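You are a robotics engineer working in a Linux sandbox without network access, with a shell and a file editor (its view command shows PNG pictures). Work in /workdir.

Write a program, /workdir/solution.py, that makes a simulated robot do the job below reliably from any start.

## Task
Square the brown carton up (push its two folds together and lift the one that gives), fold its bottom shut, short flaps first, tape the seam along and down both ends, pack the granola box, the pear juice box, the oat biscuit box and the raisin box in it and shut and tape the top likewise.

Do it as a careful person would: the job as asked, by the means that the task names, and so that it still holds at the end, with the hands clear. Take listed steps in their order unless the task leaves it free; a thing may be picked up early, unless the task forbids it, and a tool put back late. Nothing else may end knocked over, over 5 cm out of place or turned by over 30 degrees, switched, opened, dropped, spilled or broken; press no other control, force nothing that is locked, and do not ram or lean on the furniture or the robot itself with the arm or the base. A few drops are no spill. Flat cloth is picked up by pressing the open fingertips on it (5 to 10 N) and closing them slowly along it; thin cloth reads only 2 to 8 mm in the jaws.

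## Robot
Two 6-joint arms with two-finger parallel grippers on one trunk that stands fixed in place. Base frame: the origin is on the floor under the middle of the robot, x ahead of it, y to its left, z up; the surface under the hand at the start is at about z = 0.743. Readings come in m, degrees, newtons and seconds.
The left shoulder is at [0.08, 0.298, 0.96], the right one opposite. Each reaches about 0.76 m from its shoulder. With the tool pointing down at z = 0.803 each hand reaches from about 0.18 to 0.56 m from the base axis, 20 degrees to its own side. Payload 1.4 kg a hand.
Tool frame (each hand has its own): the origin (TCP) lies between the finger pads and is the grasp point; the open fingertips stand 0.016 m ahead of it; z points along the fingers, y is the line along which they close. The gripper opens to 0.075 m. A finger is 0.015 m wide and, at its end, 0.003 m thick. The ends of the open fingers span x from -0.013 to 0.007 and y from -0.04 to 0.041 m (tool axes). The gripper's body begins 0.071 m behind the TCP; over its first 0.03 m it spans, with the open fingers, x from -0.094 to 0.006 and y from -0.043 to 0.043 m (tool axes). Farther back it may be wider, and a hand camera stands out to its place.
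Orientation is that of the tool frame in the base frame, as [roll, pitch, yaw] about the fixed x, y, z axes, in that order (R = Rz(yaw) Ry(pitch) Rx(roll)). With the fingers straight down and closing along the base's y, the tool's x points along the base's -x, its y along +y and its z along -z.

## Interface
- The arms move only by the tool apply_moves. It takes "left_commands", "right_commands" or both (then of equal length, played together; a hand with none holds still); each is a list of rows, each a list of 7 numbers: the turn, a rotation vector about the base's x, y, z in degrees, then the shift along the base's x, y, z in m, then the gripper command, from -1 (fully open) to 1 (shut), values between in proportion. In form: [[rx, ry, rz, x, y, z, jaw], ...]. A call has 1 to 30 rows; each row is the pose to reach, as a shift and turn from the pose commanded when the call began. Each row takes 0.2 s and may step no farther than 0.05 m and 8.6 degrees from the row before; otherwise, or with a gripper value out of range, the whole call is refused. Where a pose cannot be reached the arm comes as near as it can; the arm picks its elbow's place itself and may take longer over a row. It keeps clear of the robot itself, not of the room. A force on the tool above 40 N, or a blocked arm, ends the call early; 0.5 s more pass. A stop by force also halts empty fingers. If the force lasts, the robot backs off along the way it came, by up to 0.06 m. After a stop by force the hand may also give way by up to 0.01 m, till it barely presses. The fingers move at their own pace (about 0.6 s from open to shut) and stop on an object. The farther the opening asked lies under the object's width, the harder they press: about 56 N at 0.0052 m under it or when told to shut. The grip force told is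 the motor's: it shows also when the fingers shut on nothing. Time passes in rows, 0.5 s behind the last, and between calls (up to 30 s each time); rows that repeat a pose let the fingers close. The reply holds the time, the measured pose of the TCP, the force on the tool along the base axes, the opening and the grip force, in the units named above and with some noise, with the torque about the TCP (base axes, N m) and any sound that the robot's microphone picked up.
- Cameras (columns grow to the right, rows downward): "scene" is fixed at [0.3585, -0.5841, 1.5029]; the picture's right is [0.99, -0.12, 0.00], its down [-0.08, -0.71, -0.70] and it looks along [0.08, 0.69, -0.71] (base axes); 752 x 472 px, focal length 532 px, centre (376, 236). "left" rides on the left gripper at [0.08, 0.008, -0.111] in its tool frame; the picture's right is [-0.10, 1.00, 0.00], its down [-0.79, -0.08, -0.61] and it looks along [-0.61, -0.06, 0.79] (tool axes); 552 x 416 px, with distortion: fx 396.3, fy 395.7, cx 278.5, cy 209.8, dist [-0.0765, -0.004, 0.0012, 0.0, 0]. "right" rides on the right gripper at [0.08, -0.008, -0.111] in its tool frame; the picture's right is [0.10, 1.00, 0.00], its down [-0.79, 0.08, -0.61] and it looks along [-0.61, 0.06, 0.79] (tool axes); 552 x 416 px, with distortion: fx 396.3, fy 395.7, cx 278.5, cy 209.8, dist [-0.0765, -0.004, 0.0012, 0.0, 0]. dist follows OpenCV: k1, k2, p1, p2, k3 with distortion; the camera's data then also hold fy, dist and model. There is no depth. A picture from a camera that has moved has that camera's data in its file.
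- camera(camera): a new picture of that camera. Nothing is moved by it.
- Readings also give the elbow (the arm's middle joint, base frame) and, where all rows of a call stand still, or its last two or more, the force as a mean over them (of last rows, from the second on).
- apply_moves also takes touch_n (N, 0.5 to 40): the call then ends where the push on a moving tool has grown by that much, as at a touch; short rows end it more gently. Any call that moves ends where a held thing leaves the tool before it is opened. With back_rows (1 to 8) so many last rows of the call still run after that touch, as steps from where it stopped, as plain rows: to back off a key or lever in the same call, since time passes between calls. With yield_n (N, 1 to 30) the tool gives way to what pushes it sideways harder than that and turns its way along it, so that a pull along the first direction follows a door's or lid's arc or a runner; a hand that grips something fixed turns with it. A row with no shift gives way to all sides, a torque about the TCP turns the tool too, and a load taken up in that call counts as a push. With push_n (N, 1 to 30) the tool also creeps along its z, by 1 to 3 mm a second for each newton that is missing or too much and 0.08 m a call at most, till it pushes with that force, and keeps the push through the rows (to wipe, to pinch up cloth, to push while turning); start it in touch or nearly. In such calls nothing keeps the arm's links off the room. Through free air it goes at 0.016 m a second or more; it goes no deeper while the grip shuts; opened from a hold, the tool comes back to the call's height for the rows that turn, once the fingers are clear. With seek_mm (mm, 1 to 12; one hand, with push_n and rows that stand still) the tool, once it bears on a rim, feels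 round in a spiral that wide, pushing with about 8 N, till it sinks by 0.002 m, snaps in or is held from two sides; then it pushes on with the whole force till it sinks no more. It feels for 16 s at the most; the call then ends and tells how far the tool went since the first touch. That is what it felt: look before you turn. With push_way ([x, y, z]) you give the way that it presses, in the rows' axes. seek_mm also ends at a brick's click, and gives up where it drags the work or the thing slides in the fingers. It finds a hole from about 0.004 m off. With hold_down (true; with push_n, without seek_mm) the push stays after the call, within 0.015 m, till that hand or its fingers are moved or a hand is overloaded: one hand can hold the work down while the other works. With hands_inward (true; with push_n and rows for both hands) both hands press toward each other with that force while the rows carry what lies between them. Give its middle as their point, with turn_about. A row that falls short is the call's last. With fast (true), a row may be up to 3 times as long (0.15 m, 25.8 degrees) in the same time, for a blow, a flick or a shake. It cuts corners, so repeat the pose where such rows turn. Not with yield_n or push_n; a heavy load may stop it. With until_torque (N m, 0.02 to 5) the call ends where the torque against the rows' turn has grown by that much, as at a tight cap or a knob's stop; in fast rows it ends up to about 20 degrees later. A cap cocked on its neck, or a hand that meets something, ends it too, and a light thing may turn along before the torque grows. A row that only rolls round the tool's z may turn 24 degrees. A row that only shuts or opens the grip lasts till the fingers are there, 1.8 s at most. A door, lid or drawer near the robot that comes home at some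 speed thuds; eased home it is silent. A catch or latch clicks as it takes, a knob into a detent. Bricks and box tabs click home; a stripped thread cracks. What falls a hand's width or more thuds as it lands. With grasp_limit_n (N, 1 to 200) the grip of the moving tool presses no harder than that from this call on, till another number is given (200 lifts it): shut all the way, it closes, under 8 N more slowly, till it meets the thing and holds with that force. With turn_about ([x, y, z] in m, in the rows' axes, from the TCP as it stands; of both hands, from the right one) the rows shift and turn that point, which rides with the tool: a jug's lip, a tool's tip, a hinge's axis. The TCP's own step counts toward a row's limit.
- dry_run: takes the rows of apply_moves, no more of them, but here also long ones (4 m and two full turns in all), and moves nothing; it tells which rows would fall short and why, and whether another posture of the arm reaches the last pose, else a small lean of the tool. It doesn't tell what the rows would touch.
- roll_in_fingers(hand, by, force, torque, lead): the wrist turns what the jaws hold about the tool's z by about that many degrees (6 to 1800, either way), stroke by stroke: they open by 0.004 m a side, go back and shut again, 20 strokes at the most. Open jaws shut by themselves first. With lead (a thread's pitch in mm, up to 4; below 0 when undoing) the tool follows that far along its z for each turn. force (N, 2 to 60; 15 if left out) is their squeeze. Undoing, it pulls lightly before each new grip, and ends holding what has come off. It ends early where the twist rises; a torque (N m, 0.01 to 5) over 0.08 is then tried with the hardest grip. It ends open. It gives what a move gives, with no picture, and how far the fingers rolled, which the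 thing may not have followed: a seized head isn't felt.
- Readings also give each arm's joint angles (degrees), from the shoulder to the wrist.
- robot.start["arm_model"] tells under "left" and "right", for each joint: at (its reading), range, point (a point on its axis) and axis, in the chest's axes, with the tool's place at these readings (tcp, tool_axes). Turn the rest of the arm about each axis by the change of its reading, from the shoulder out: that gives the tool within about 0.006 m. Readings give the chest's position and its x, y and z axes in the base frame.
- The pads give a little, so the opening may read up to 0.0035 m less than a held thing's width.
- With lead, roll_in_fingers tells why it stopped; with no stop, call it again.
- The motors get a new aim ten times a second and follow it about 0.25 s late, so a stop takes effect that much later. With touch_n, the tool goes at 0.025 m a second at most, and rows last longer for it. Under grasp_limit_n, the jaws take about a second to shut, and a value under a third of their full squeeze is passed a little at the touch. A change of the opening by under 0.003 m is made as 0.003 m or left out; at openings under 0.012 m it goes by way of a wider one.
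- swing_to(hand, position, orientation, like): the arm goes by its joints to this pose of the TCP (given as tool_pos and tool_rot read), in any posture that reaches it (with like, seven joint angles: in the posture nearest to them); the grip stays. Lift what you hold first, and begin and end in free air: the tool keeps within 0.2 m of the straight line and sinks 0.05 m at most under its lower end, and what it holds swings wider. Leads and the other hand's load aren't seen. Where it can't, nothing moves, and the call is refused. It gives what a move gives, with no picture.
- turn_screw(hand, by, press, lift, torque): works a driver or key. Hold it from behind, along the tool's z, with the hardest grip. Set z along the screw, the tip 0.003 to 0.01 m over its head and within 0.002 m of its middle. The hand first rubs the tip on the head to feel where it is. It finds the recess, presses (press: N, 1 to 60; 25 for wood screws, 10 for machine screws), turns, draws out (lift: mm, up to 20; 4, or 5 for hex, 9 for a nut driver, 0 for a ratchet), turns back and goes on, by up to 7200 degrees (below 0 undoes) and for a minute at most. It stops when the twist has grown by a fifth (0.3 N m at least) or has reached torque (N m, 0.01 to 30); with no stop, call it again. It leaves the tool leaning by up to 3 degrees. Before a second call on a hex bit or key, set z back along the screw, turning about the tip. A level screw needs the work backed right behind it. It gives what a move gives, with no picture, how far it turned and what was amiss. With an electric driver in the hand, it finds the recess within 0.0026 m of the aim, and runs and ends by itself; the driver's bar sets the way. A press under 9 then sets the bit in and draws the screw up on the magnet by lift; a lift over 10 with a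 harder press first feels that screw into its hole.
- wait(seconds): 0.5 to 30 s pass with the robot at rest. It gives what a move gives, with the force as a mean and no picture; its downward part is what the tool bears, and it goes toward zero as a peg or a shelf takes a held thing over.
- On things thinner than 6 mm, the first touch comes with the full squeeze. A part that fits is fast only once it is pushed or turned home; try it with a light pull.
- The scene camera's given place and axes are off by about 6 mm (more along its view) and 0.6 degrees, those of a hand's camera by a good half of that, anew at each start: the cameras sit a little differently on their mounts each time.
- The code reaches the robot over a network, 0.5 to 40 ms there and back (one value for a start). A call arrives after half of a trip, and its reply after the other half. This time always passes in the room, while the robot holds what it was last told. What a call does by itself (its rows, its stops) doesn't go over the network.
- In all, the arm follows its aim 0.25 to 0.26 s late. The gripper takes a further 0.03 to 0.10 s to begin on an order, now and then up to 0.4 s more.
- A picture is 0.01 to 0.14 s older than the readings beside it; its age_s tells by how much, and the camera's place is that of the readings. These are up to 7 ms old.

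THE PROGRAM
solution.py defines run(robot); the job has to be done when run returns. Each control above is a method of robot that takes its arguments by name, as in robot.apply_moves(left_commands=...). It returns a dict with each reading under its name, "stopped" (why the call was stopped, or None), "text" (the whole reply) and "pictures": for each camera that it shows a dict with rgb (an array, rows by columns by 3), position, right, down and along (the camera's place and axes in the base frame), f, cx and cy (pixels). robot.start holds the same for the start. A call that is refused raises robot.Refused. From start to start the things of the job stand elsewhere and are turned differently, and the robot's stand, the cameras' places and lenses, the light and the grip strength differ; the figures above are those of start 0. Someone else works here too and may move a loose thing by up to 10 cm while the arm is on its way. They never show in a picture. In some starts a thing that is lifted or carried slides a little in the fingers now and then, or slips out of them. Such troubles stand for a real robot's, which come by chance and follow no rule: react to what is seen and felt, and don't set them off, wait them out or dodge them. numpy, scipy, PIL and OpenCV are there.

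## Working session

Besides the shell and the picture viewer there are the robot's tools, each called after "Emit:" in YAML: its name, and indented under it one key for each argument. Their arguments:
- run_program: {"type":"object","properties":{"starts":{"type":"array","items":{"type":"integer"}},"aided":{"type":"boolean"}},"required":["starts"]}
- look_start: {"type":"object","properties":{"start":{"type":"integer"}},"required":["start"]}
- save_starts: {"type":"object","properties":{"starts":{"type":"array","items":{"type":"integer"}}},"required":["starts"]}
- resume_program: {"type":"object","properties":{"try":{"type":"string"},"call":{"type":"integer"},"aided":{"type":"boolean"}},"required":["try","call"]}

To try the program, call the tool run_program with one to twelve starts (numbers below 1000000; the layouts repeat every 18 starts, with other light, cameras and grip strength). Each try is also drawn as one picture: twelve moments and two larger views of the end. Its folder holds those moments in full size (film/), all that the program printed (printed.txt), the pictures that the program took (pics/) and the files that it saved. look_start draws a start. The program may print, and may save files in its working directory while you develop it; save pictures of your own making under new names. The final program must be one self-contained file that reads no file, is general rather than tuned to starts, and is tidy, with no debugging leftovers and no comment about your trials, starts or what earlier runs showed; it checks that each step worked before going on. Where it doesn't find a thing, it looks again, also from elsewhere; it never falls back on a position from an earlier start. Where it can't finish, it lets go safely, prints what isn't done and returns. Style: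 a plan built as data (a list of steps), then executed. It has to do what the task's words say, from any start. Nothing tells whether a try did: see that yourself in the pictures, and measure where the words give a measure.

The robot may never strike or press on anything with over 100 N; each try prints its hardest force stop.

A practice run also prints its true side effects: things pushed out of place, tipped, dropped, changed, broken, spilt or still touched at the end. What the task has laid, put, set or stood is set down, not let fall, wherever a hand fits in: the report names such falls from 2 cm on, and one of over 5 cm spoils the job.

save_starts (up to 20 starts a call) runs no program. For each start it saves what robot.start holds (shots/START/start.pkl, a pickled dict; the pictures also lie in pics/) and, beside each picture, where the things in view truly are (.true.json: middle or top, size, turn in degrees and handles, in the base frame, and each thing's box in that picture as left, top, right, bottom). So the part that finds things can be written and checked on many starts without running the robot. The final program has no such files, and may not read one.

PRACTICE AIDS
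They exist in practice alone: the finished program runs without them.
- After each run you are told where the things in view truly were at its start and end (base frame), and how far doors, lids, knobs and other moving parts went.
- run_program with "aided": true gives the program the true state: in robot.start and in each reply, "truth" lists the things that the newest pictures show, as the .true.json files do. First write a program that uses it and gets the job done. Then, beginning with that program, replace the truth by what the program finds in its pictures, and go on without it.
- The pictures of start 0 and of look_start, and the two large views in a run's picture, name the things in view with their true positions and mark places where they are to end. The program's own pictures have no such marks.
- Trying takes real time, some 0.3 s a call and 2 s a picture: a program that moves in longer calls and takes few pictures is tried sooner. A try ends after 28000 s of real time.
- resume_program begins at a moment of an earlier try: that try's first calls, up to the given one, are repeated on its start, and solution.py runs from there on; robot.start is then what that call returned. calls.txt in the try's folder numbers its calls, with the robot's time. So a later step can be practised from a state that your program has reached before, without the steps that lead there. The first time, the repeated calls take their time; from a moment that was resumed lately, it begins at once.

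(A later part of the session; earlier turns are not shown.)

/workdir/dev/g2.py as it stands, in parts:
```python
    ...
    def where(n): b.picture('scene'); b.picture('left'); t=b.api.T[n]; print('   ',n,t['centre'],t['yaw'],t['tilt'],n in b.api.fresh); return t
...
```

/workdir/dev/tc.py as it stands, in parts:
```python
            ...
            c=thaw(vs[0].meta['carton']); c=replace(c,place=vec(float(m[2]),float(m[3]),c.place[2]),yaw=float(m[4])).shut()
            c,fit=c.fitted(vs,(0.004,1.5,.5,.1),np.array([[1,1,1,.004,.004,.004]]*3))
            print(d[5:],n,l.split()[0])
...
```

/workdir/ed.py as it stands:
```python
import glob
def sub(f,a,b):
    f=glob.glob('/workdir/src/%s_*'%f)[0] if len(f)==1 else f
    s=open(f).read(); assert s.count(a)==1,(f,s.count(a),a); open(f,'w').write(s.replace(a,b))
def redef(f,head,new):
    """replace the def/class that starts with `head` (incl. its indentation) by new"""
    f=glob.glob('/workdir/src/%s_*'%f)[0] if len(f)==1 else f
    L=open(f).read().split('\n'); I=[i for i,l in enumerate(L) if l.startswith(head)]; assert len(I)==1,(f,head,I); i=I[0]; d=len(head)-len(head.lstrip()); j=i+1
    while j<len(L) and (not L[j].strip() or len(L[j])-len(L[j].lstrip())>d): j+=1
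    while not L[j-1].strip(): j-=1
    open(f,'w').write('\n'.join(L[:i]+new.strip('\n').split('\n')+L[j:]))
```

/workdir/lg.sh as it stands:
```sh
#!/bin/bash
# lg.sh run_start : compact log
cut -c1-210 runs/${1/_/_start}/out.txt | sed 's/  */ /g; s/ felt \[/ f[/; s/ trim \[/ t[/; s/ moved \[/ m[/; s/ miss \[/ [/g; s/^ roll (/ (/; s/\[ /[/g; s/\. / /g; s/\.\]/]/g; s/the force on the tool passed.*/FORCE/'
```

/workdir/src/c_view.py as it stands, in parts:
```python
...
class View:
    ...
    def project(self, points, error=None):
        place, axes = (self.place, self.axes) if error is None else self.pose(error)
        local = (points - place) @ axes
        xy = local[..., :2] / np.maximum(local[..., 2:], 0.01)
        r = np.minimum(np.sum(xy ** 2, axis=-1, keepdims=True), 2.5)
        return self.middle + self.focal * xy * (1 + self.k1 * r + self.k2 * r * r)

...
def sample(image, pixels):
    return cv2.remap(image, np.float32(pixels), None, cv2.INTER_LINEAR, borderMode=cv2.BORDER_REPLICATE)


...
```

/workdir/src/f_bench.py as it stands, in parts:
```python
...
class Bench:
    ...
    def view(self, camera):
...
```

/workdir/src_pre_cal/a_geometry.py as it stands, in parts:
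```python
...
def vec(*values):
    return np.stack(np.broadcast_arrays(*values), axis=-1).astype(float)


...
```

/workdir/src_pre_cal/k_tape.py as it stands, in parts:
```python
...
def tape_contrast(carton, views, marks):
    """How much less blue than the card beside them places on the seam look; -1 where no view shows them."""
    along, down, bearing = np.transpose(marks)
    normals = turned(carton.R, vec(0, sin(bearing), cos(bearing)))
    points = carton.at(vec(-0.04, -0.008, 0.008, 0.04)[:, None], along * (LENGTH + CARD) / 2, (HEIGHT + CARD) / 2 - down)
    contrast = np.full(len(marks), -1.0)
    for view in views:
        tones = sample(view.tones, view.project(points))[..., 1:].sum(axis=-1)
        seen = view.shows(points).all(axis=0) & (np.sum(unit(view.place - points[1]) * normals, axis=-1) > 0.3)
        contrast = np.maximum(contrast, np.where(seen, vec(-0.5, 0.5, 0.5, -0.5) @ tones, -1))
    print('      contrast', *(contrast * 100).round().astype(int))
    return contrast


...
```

```bash
cd /workdir && sed -i 's/np.array(\[\[1,1,1,.004,.004,.004\]\]\*3)/np.diag([1,1,1,.004,.004,.004]*3)/' dev/tc.py && python3 dev/tc.py 2>&1 | head -100; sed -n '/^class Eyes/,/def locate/p' src/d_things.py
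```

```text
086_start0 93 sight
     l -25/ 32  -1/  0  -1/  0  -3/  0   0/ -2   1/ -2  -1/  0   1/  1   2/ -1    .       .       .      1/ -1
086_start0 130 contrast
     r -10/ 47  -7/ 42  -7/ 42    .       .       .       .       .       .    -20/ 72 -21/ 79 -22/ 79 -20/ 77
     s -22/ 85 -23/ 88 -21/ 84 -24/ 91 -24/ 84 -24/ 87 -23/ 84 -24/ 86 -22/ 83 -23/ 84 -24/ 83 -21/ 78 -19/ 78
     l -11/  2 -109/ 28  -4/  0  52/-15   0/  1  -2/  2  -2/  1 -21/ 17 -23/ 19 -22/ 22  52/-12    .       .   
086_start0 304 sight
     l -27/ 36   0/  0   0/ -1   0/  0   0/ -1   0/  0   0/  0   1/ -2   9/  1    .       .       .      0/  0
086_start0 341 contrast
     r  -3/ 33  -4/ 31  -4/ 31  -5/ 34    .       .       .       .       .    -25/ 46 -19/ 72 -20/ 77 -23/ 80
     s -22/ 84 -23/ 84 -23/ 81 -26/ 90 -24/ 88 -25/ 87 -26/ 87 -23/ 84 -28/ 89 -24/ 84 -22/ 80 -21/ 80 -25/ 84
086_start12 101 sight
     s   0/  0   0/ -2    .       .       .       .      4/ -3   2/ -1   2/ -1  -1/  0    .       .       .   
     l -14/ 35   0/ -1   0/ -1   0/ -2   2/ -4   2/ -2   0/  0   1/  0   1/ -2    .       .     33/  0  56/  1
086_start12 146 contrast
     r   0/ 26   3/ 21   0/ 26    .       .       .       .       .    -16/ 72 -23/ 77 -21/ 78 -22/ 79 -20/ 79
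     s -18/ 67 -14/ 60 -14/ 57 -13/ 55 -12/ 51 -12/ 49  -9/ 46 -10/ 45  -6/ 40  -6/ 36  -4/ 32  -1/ 27  -1/ 30
     l  19/-20  40/-21  88/-52  99/-52  50/-20    .       .       .       .     18/-20  17/-19  20/-21  18/-18
086_start6 100 sight
     s   4/ -1    .       .       .       .       .       .       .       .      4/ -2    .       .       .   
     l -11/ 24   0/ -1  -1/  0  -1/  0   0/ -2   0/ -1   1/  0   2/ -1   0/  0    .       .       .     15/  1
086_start6 140 sight
     s -16/ 84    .       .       .       .       .       .       .       .    -17/ 71    .       .       .   
     l  30/ 31  -3/ 38   1/ 29   0/ 30  -7/ 42 -12/ 49 -13/ 52  -6/ 40  -7/ 41  -8/ 42    .       .       .   
086_start6 180 sight
     s -19/ 86    .       .       .       .       .       .       .       .    -17/ 74    .       .       .   
     l  39/ 26   0/ 34   3/ 23   4/ 22  -2/ 33 -11/ 48 -13/ 52  -5/ 40  -6/ 40  -9/ 43    .       .       .   
086_start6 220 sight
     s -16/ 85    .       .       .       .       .       .       .       .    -16/ 72    .       .       .   
     l  44/ 18   0/ 33   3/ 24   1/ 25  -7/ 41 -12/ 50 -15/ 56  -8/ 45  -9/ 48 -12/ 51    .       .       .   
086_start8 103 sight
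     l -31/ 53  -1/  0  -1/  0   0/  0   1/ -2   0/ -1   0/  0   2/ -2    .       .       .       .     33/ -3
086_start8 140 contrast
     r   4/ 14  -4/ 33 -10/ 48    .       .       .       .       .       .    -18/ 66 -13/ 57 -15/ 60 -13/ 58
     s -24/ 87 -22/ 86 -23/ 85 -24/ 87 -24/ 87 -23/ 86 -23/ 85 -25/ 90 -22/ 85 -25/ 86 -23/ 84 -24/ 86    .   
     l   0/  0   0/  0   0/  0   0/  0   1/  0   4/ -3 -18/ 16 -19/ 16 -19/ 18 -20/ 19 -18/ 20 -18/ 22 -25/ 27
086_start8 301 sight
     l -56/ 59   1/ -1   1/ -1   1/ -1   2/ -2   0/  0   1/ -1   1/ -2   0/  0    .       .       .     35/ -1
086_start8 338 contrast
     r  -9/ 42 -11/ 49 -15/ 58 -17/ 66    .       .       .       .       .    -24/ 79 -21/ 77 -20/ 71 -22/ 75
     s -25/ 86 -23/ 83 -24/ 86 -24/ 86 -24/ 87 -23/ 85 -25/ 86 -24/ 86 -25/ 88 -26/ 88 -24/ 87 -25/ 89 -27/ 88
086_start9 125 sight
     s    .       .       .       .       .    -21/ -1  -8/ -2  -4/ -1   0/ -2  -2/ -2    .       .       .   
     l -18/ 44  -2/  0  -1/  0   0/ -2   1/ -2  -1/  0  -1/  0   1/  0    .       .       .      8/  0  36/  1
086_start9 139 sight
     s   3/  0    .       .       .       .       .       .      7/ -2   4/ -1   2/ -1    .       .       .   
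     l -35/ 51  -2/  0  -1/ -1   0/ -2   1/ -2   0/ -1   0/  0   2/  0   0/  0    .       .     20/  1  49/  5
086_start9 176 contrast
     r  -3/ 33   0/ 29  -2/ 33    .       .       .       .       .    -18/ 74 -20/ 75 -19/ 74 -19/ 71 -17/ 67
     s -20/ 77 -18/ 74 -20/ 77 -19/ 75 -20/ 72 -17/ 66 -16/ 65 -15/ 61 -13/ 57 -15/ 57 -11/ 51  -9/ 46  -7/ 42
     l   0/ -5  -2/ -3  -1/ -3  -2/ -1    .       .       .       .      2/ -1   1/  0   0/  0   0/  0   1/ -3
086_start9 337 sight
     s   5/  1    .       .       .       .       .       .      9/ -1   6/ -1   3/ -1    .       .       .   
     l -26/ 32   0/ -1   0/  0   0/  0   0/  0   0/ -1   0/  0   1/ -1   3/  0   0/  0    .       .     36/  1
090_start11 138 sight
     s    .       .       .    -18/ -1 -11/ -3  -1/ -2  -1/ -2  -3/  1    .       .       .       .     -4/  1
     l  -9/ 17   0/  0   0/ -2   0/ -2   1/  0   0/  0  -1/  2   3/  1    .       .       .      9/ -3   1/ -1
090_start12 108 sight
     s   5/ -1   5/ -1    .       .       .       .      8/ -2   4/ -1   4/ -2   3/ -2    .       .       .   
     l  -3/ 34   0/  0  -1/ -1   0/  0   1/ -1   0/ -1   1/ -2   2/  0   3/ -4    .       .     58/ 13  51/  0
090_start12 145 contrast
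     r   1/ 22   3/ 20   1/ 23    .       .       .       .       .       .    -21/ 78 -22/ 78 -21/ 79 -22/ 80
     s -18/ 67 -15/ 62 -15/ 59 -14/ 54 -12/ 52 -12/ 50 -10/ 46  -8/ 43  -5/ 38  -6/ 35  -5/ 32  -1/ 27   1/ 25
     l  13/  0   0/  0  -2/  1  -3/  1   0/  0  12/-13  14/-22  61/-10  36/-36  25/ -4    .       .       .   
090_start12 280 sight
     s   8/ -1    .       .       .       .       .       .       .       .       .       .       .       .   
     l -58/ 52  -1/  0   0/ -2  -1/  0   0/ -1   0/  0   1/  0   2/ -2   1/  2    .       .       .      3/  0
090_start12 317 contrast
     r  -3/ 29  -3/ 31  -6/ 35  -7/ 38    .       .       .       .       .    -23/ 79 -23/ 80 -21/ 82 -25/ 85
     s -22/ 75 -19/ 69 -19/ 67 -18/ 64 -16/ 61 -15/ 57 -14/ 53 -14/ 52 -12/ 48 -10/ 43  -7/ 40  -6/ 37  -6/ 36
090_start16 122 sight
     s    .       .       .    -40/ -6    .       .       .       .       .       .       .       .       .   
     l -15/ 24   0/  0  -1/  0   0/ -1   1/ -1   0/ -1   1/  0   5/ -2   2/ -1  -1/  0    .       .     39/  3
090_start16 136 sight
     s    .       .       .    -56/ 56    .       .       .       .       .       .       .       .       .   
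     l -68/ 58   0/  0  -1/ -1   0/  0   2/ -1   1/ -2   1/ -1   4/ -2   0/  0   0/  0    .       .     45/  3
090_start16 163 sight
     s    .       .       .    -42/ -6    .       .       .       .       .       .       .       .       .   
     l -16/ 66  -1/ 12  -2/  0   0/ -2   0/ -1   0/ -1   1/  0   3/ -1   1/ -1   1/ -2  -1/  0    .       .   
090_start16 208 contrast
     r -22/ 74 -19/ 76 -22/ 80    .       .       .       .    -21/ 76 -17/ 73 -21/ 72 -20/ 72 -18/ 68 -16/ 64
     s   7/ 14   8/ 13   4/ 18   1/ 22  -1/ 28  -4/ 34  -4/ 37  -9/ 46  -8/ 50 -12/ 54 -13/ 58 -15/ 62 -16/ 66
     l -24/ 23  -4/ 18  18/  0  13/ -2 -12/ -2    .       .       .       .       .       .       .    -70/ 16
090_start4 134 sight
     s    .       .       .      0/ -1  -1/  1  48/ 26 -39/-23 -42/-24    .       .       .       .       .   
     l   0/ -2  20/  1  54/ -6  60/ -5  67/  4  -5/-14  -4/-14  -7/-12  19/  4  51/  9  99/  7  90/  7  63/  8
090_start4 171 contrast
     r  -1/ 23  -6/ 39 -11/ 49 -16/ 57 -14/ 55 -13/ 49  -5/ 32   6/  7  21/-14  30/-27  34/-31    .       .   
     s  82/ 31  86/ 26  86/  0  93/  0  94/ -1   7/ -5   3/ -6  -1/  9   0/ 11   0/  6    .       .       .   
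     l    .       .       .       .       .    -14/ 56 -13/ 53 -19/ 61 -13/ 47   2/ 15  15/ -7  24/-19  26/-23
090_start4 179 sight
     s   9/  2  13/ -5    .       .       .       .     23/-17  25/-18  29/-22  27/-22    .       .       .   
     l -14/ 48   0/ 28   2/ 24   4/ 19   6/ 15   8/ 11  10/  7  16/  2  21/ -3  22/ -7  27/-14  30/-18  35/-21
090_start4 216 contrast
     r  -2/ 25  -8/ 39 -12/ 50 -14/ 54 -14/ 51 -11/ 46  -6/ 31   7/  3  24/-18  29/-26  31/-29    .       .   
     s 103/ 33  65/ 33  62/  4  91/  0   5/ -2   6/ -7   2/ -4   0/  5   1/  6   7/  0    .       .       .   
     l    .       .       .      0/  0  -2/  3  -4/  6   1/  0  -3/  0  -1/  0   2/ -6   0/ -1   0/  0  -4/  0
090_start6 106 sight
     s   3/ -1    .       .       .       .       .       .       .       .      4/ -3    .       .       .   
     l  -5/ 28   0/  0  -1/  0   0/ -1   0/  0   0/ -1   0/  0   3/ -1   1/ -1   2/ -2    .       .     49/  6
class Eyes:
    """The three cameras, with what has been learnt of their colour cast and their faults."""

    def __init__(self):
        self.white = {camera: np.zeros(3, np.float32) for camera in FAULTS}
        self.faults = dict.fromkeys(FAULTS, np.r_[np.zeros(6), SAG])

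    def adjust(self, view):
        view.place, view.axes = view.given
        view.correct(view.error_from(self.faults[view.camera]))

    def doubt(self, views, shared=0.0):
        """Each view's pose is a little off on its own; `shared` adds a share of the faults that a camera has in all views."""
        own = [np.repeat((0.7, 0.003) if view.camera in SIDE else (0.15, 0.002), 3) for view in views]
        columns = [np.diag(np.concatenate(own)) * (0.4 if shared else 1)]
        for camera, faults in self.faults.items() if shared else ():
            errors = np.array([[view.error_from(faults + nudge) if view.camera == camera else np.zeros(6) for view in views]
                               for nudge in (0, *np.diag(FAULTS[camera]) / 10)])
            columns.append(10 * shared * (errors[1:] - errors[0]).reshape(12, -1).T)
        return np.hstack(columns)

    def learn_faults(self, views, errors, shared):
        """Put down to the cameras' faults what the errors of their views have in common."""
        unknown = np.linalg.pinv(self.doubt(views, shared)) @ errors.ravel()
        for camera, share in zip(FAULTS, unknown[errors.size:].reshape(-1, 12)):
            self.faults[camera] = self.faults[camera] + shared * FAULTS[camera] * share
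        for view in views:
            self.adjust(view)

    def learn_white(self, views, z):
        cells = GRID[80:170:2, 100:260:2].reshape(-1, 3) + z * UP
        for camera in self.white:
            tones = np.vstack([sample(view.tones, view.project(cells)[None])[0][view.shows(cells)]
                               for view in views if view.camera == camera])
            if len(tones) > 100:
                low, high = np.percentile(tones[:, 0], (78, 96))
                self.white[camera] = np.median(tones[(tones[:, 0] >= low) & (tones[:, 0] <= high)], axis=0)
        for view in views:
            view.tones -= self.white[view.camera]

    def align_on_boxes(self, views, z):
        """Rough places of the boxes, and rough errors of the views, from the middles of their colours."""
        sightings = [(i, name, *found[0][1:]) for i, view in enumerate(views) for name in BOXES
                     if (found := patches(view, name, z + 0.02))]
        names = [name for name in BOXES if any(s[1] == name for s in sightings)]
        first = [np.median([views[i].at_height(pixel, z + 0.02)[:2] for i, n, pixel, _ in sightings if n == name], axis=0)
                 for name in names]
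        doubt = self.doubt(views, 1.0)

        def split(x):
            return (dict(zip(names, np.c_[x[doubt.shape[1]:].reshape(-1, 2), [z] * len(names)])),
                    (doubt @ x[:doubt.shape[1]]).reshape(-1, 6))

        def misses(x):
            places, errors = split(x)
            off = np.array([(views[i].project(places[name] + 0.02 * UP, errors[i]) - pixel) / (4 if whole else 20)
                            for i, name, pixel, whole in sightings]).ravel()
            return np.r_[off / (1 + off ** 2 / 4) ** 0.35, x[:doubt.shape[1]]]

        start = np.r_[np.zeros(doubt.shape[1]), np.ravel(first)]
        return split(optimize.least_squares(misses, start, x_scale='jac', max_nfev=15).x)

    def fit_things(self, views, things, spread=(0.01, 4.0), rise=0.001, shared=0.0):
        """Things moved to where their edges are seen; they rise or sink together."""
        def moved(x):
            return [Thing(t.name, t.place + vec(dx, dy, x[0]), t.yaw + turn)
                    for t, (dx, dy, turn) in zip(things, x[1:].reshape(-1, 3))]

        fit = fit_model(views, lambda x: np.concatenate([t.panels() for t in moved(x)]), np.zeros(1 + 3 * len(things)),
                        [rise] + [spread[0], spread[0], spread[1]] * len(things), self.doubt(views, shared),
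                        lambda tones: ~looks_like('table', np.maximum(tones, (-0.4, -9, -9))))
        return moved(fit.values), fit

    def best_of(self, views, guesses, spread):
        results = [self.fit_things(views, [guess], spread) for guess in guesses]
        things, fit = max(results, key=lambda result: result[1].evidence * result[1].support)
        return things[0], fit

    def locate(self, views, name, z, *guesses):
```

```bash
cd /workdir && cat > /tmp/e2.py <<'EOF'
exec(open('ed.py').read())
sub('k', '''"""How much less blue than the card beside them places on the seam look; -1 where no view shows them."""''',
 '''"""How much more orange or shiny than the card beside them places on the seam look; -1 where no view shows them."""''')
sub('k', "        tones = sample(view.tones, view.project(points))[..., 1:].sum(axis=-1)\n",
 "        shine, red, yellow = sample(view.tones, view.project(points)).T @ vec(-0.5, 0.5, 0.5, -0.5)\n")
sub('k', "np.where(seen, vec(-0.5, 0.5, 0.5, -0.5) @ tones, -1))", "np.where(seen, red + yellow + 1.7 * np.maximum(shine, 0), -1))")
EOF
python3 /tmp/e2.py; ./lg.sh 090_11 | sed -n '/mark longs /,$p' | cut -c1-330 | head -60; cat /tmp/all0.txt
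```

```text
== mark longs 484.0 cpu 32
 > choose_station (0.37 -0.04 46) -> (0.37 -0.04 46) spare 0.012 
 > pick_up tape gun (0.17 -0.58 350) off -0.060 dip 80
 locate tape gun 2 0.27 17
 spot tape gun gran 2,-2,-6 | pear -3,-1,1 | oat -0,-0,-0 | rais -9,-3,2 | tape -4,-7,-1 | leaf -7,-0,0 | z -5
 locate tape gun 2 0.74 120
 spot tape gun gran 2,-2,-6 | pear -3,-1,1 | oat -0,-0,-0 | rais -9,-3,2 | tape -7,-11,-0 | leaf -7,-0,0 | z -5
 see#138 t=558 [0.363 -0.045] yaw 46 skew -1 n90 f90 l90 r90 sup 0.63/69 | err [-0 -2 -5] -0 wall 89.7 bb=90 fb=90 ft=4 lb=90 rb=90
 sight 0.57 -0.024 -0.014
 (-1, 0.059, -90, 32, 5) [-4 19 6] f[0 0 0] t[0 0 0] m[1 1 5] 0 gun [-3 -17 -6] bt=-2 rip
 (-1, 0.059, -90, 32, 5) [-1 9 2] f[0 11 0] t[2 0 -3] m[1 1 5] 0 gun [-3 -18 -7] bt=-2 
 (-1, 0.035, -90, 32, 5) [2 4 -5] f[0 17 0] t[3 0 -5] m[1 1 5] 0 gun [-3 -18 -8] bt=-2 rip
 (-1, 0.011, -90, 32, 4) [2 1 -4] f[0 19 0] t[1 0 -2] m[1 1 5] 0 gun [-3 -17 -9] bt=-2 rip
 (-0.9, 0, 0, 30, 0, 0.008) [4 -3 2] f[0 19 0] t[0 0 1] m[1 1 5] 0 gun [-3 -14 -9] bt=-2 
 (-0.9, 0, 0, 30, 3) [-3 -1 -7] f[0 19 0] t[-2 2 0] m[1 1 5] 0 gun [-2 -13 -7] bt=-2 rip
 (-0.88, 0, 0, 28, 7) [-1 -4 -8] f[0 19 0] t[0 2 0] m[1 1 5] 0 gun [-3 -13 -7] bt=-2 
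 (-0.7, 0, 0, 16, 7) [5 -8 0] f[0 19 -5] t[0 5 0] m[1 1 5] 0 gun [-5 -12 -9] bt=-2 rip
 (-0.45, 0, 0, 3, 7) [1 10 6] f[0 19 -5] t[-3 9 0] m[1 1 5] 0 gun [-6 -12 -12] bt=-2 rip, rip
 (-0.2, 0, 0, 0, 7) [1 3 5] f[0 19 -1] t[-3 3 0] m[1 1 5] 0 gun [-6 -12 -13] bt=-2 rip
 (0.15, 0, 0, 0, 7) [-1 0 3] f[0 0 2] t[-4 2 0] m[0 3 5] 0 gun [-7 -14 -14] bt=-2 rip
 (0.42, 0, 0, -9, 7) [-1 3 3] f[0 0 3] t[-4 1 0] m[0 3 5] 0 gun [-7 -14 -14] bt=-2 rip
 (0.64, 0, 0, -26, 7) [-4 2 0] f[0 0 5] t[-3 0 0] m[0 3 5] 0 gun [-6 -13 -13] bt=-2 rip
 !! 596.0 apply_moves ["right hand out of reach, approached as far as the arm can: row 14 (row 14: the arm would meet the robot's body; short by 0.015 m and 2.0 degrees)", 'heard: rip']
tape the bottom: the arms stopped short: a pose was out of reach
== mark fail3 597.6 cpu 36
 !! 604.3 apply_moves ["right hand out of reach, approached as far as the arm can: row 2 (row 2: the arm would meet the robot's body; short by 0.011 m and 0.0 degrees)"]
 > put_down (0.17 -0.58 351)
 !! 607.5 apply_moves ["right hand out of reach, approached as far as the arm can: row 1 (row 1: the arm would meet the robot's body; short by 0.03 m and 2.0 degrees)"]
recover: the arms stopped short: a pose was out of reach
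== mark fail4 609.0 cpu 38
 !! 615.7 apply_moves ["right hand out of reach, approached as far as the arm can: row 2 (row 2: the arm would meet the robot's body; short by 0.014 m and 0.0 degrees)"]
recover: the arms stopped short: a pose was out of reach
== mark fail5 617.2 cpu 38
 !! 623.0 apply_moves ['the left upper arm leant on something, up to 5 N']
 !! 624.0 apply_moves ["right hand out of reach, approached as far as the arm can: row 2 (row 2: the arm would meet the robot's body; short by 0.013 m and 1.0 degrees)"]
recover: the arms stopped short: a pose was out of reach
GAVE UP (Failed) at tape
== mark end 624.7 cpu 38
  0 end 877.7 cpu 20 shifts 6 picks 9 drags 0 | 
  1 end 905.3 cpu 28 shifts 6 picks 9 drags 1 | 
```

```bash
cd /workdir && awk '$2>588 && $2<626' runs/090_start11/calls.txt | grep -v camera | cut -c1-150; grep -h "out of reach, appr" runs/*/out.txt | cut -c1-260 | sed 's/.*apply_moves//' | awk 'length>0' | tail -20
```

```text
383 589.1 s apply_moves
386 591.0 s apply_moves
389 592.6 s apply_moves
392 596.0 s apply_moves
393 596.9 s swing_to
394 597.6 s swing_to
395 603.4 s apply_moves
396 604.3 s apply_moves
397 605.1 s swing_to
398 607.5 s apply_moves
399 608.2 s swing_to
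400 609.0 s swing_to
401 614.7 s apply_moves
402 615.7 s apply_moves
403 616.4 s swing_to
404 617.2 s swing_to
405 623.0 s apply_moves
406 624.0 s apply_moves
407 624.7 s swing_to
 ["left hand out of reach, approached as far as the arm can: row 13 (row 13: the arm would meet the robot's body; short by 0.006 m and 1.0 degrees)"]
 ['right hand out of reach, approached as far as the arm can: row 8 (row 8: the arm would meet the other arm; short by 0.007 m and 4.0 degrees)']
 ['right hand out of reach, approached as far as the arm can: row 3 (row 3: joint 4 at its end (1 is at the shoulder); short by 0.023 m and 4.0 degrees)']
 ["left hand out of reach, approached as far as the arm can: row 6 (row 6: the arm would meet the robot's body; short by 0.009 m and 1.0 degrees)"]
 ["left hand out of reach, approached as far as the arm can: row 6 (row 6: the arm would meet the robot's body; short by 0.004 m and 1.0 degrees)"]
 ["right hand out of reach, approached as far as the arm can: row 8 (row 8: the arm would meet the robot's body; short by 0.008 m and 1.0 degrees)"]
 ["right hand out of reach, approached as far as the arm can: row 11 (row 11: the arm would meet the robot's body; short by 0.006 m and 1.0 degrees)"]
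 ["left hand out of reach, approached as far as the arm can: row 6 (row 6: the arm would meet the robot's body; short by 0.008 m and 1.0 degrees)"]
 ["left hand out of reach, approached as far as the arm can: row 1 (row 1: the arm would meet the robot's body; short by 0.006 m and 1.0 degrees)"]
 ['left hand out of reach, approached as far as the arm can: row 1 (row 1: the arm is stretched; short by 0.0 m and 7.0 degrees)']
 ["left hand out of reach, approached as far as the arm can: row 17 (row 17: the arm would meet the robot's body; short by 0.003 m and 1.0 degrees)"]
 ["right hand out of reach, approached as far as the arm can: row 3 (row 3: the arm would meet the robot's body; short by 0.004 m and 7.0 degrees)"]
 ['left hand out of reach, approached as far as the arm can: row 11 (row 11: the arm would meet the other arm; short by 0.011 m and 1.0 degrees)']
 ["left hand out of reach, approached as far as the arm can: row 16 (row 16: the arm would meet the robot's body; short by 0.01 m and 3.0 degrees)"]
 ["right hand out of reach, approached as far as the arm can: row 1 (row 1: the arm can't take that pose from this posture; short by 0.0 m and 7.0 degrees)"]
 ["right hand out of reach, approached as far as the arm can: row 14 (row 14: the arm would meet the robot's body; short by 0.015 m and 2.0 degrees)", 'heard: rip']
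 ["right hand out of reach, approached as far as the arm can: row 2 (row 2: the arm would meet the robot's body; short by 0.011 m and 0.0 degrees)"]
 ["right hand out of reach, approached as far as the arm can: row 1 (row 1: the arm would meet the robot's body; short by 0.03 m and 2.0 degrees)"]
 ["right hand out of reach, approached as far as the arm can: row 2 (row 2: the arm would meet the robot's body; short by 0.014 m and 0.0 degrees)"]
 ["right hand out of reach, approached as far as the arm can: row 2 (row 2: the arm would meet the robot's body; short by 0.013 m and 1.0 degrees)"]
```

```bash
cd /workdir; grep -h "out of reach" runs/*/out.txt runs/*/printed.txt | grep -v "row [0-9]* (row [0-9]*: [^)]*degrees)['\"]" | cut -c1-400 | head -10; cat /tmp/all0.txt
```

```text
    if m<2: raise RuntimeError('out of reach %s %s %s %.0f'%(h,pose[0],q.round(0),m))
RuntimeError: out of reach left [0.41   0.08   1.0192] [-31.  39.  42.  92.  -5. -31.] -4
    if m<2: raise RuntimeError('out of reach %s %s %s %.0f'%(h,pose[0],q.round(0),m))
RuntimeError: out of reach left [0.46   0.08   1.0164] [-29.  55.  14.  99.  -7. -28.] -11
<run_path>.Failed: the arms stopped short: a pose was out of reach
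<run_path>.Failed: the arms stopped short: a pose was out of reach
stand it up, bottom uppermost: the arms stopped short: a pose was out of reach
   !! 254.1 apply_moves ['right hand out of reach, approached as far as the arm can: row 3 (row 3: joint 4 at its end (1 is at the shoulder); short by 0.023 m and 4.0 degrees)']
stand it up, bottom uppermost: the arms stopped short: a pose was out of reach
pack a box: the arms stopped short: a pose was out of reach
  0 end 877.7 cpu 20 shifts 6 picks 9 drags 0 | 
  1 end 905.3 cpu 28 shifts 6 picks 9 drags 1 | 
 19 end 913.6 cpu 27 shifts 6 picks 10 drags 0 | 
  2 end 946.7 cpu 23 shifts 5 picks 12 drags 1 | 
 92 end 916.3 cpu 22 shifts 5 picks 11 drags 2 | 
  3 end 968.3 cpu 41 shifts 7 picks 9 drags 3 | 
 21 end 932.7 cpu 24 shifts 6 picks 11 drags 1 | 
```

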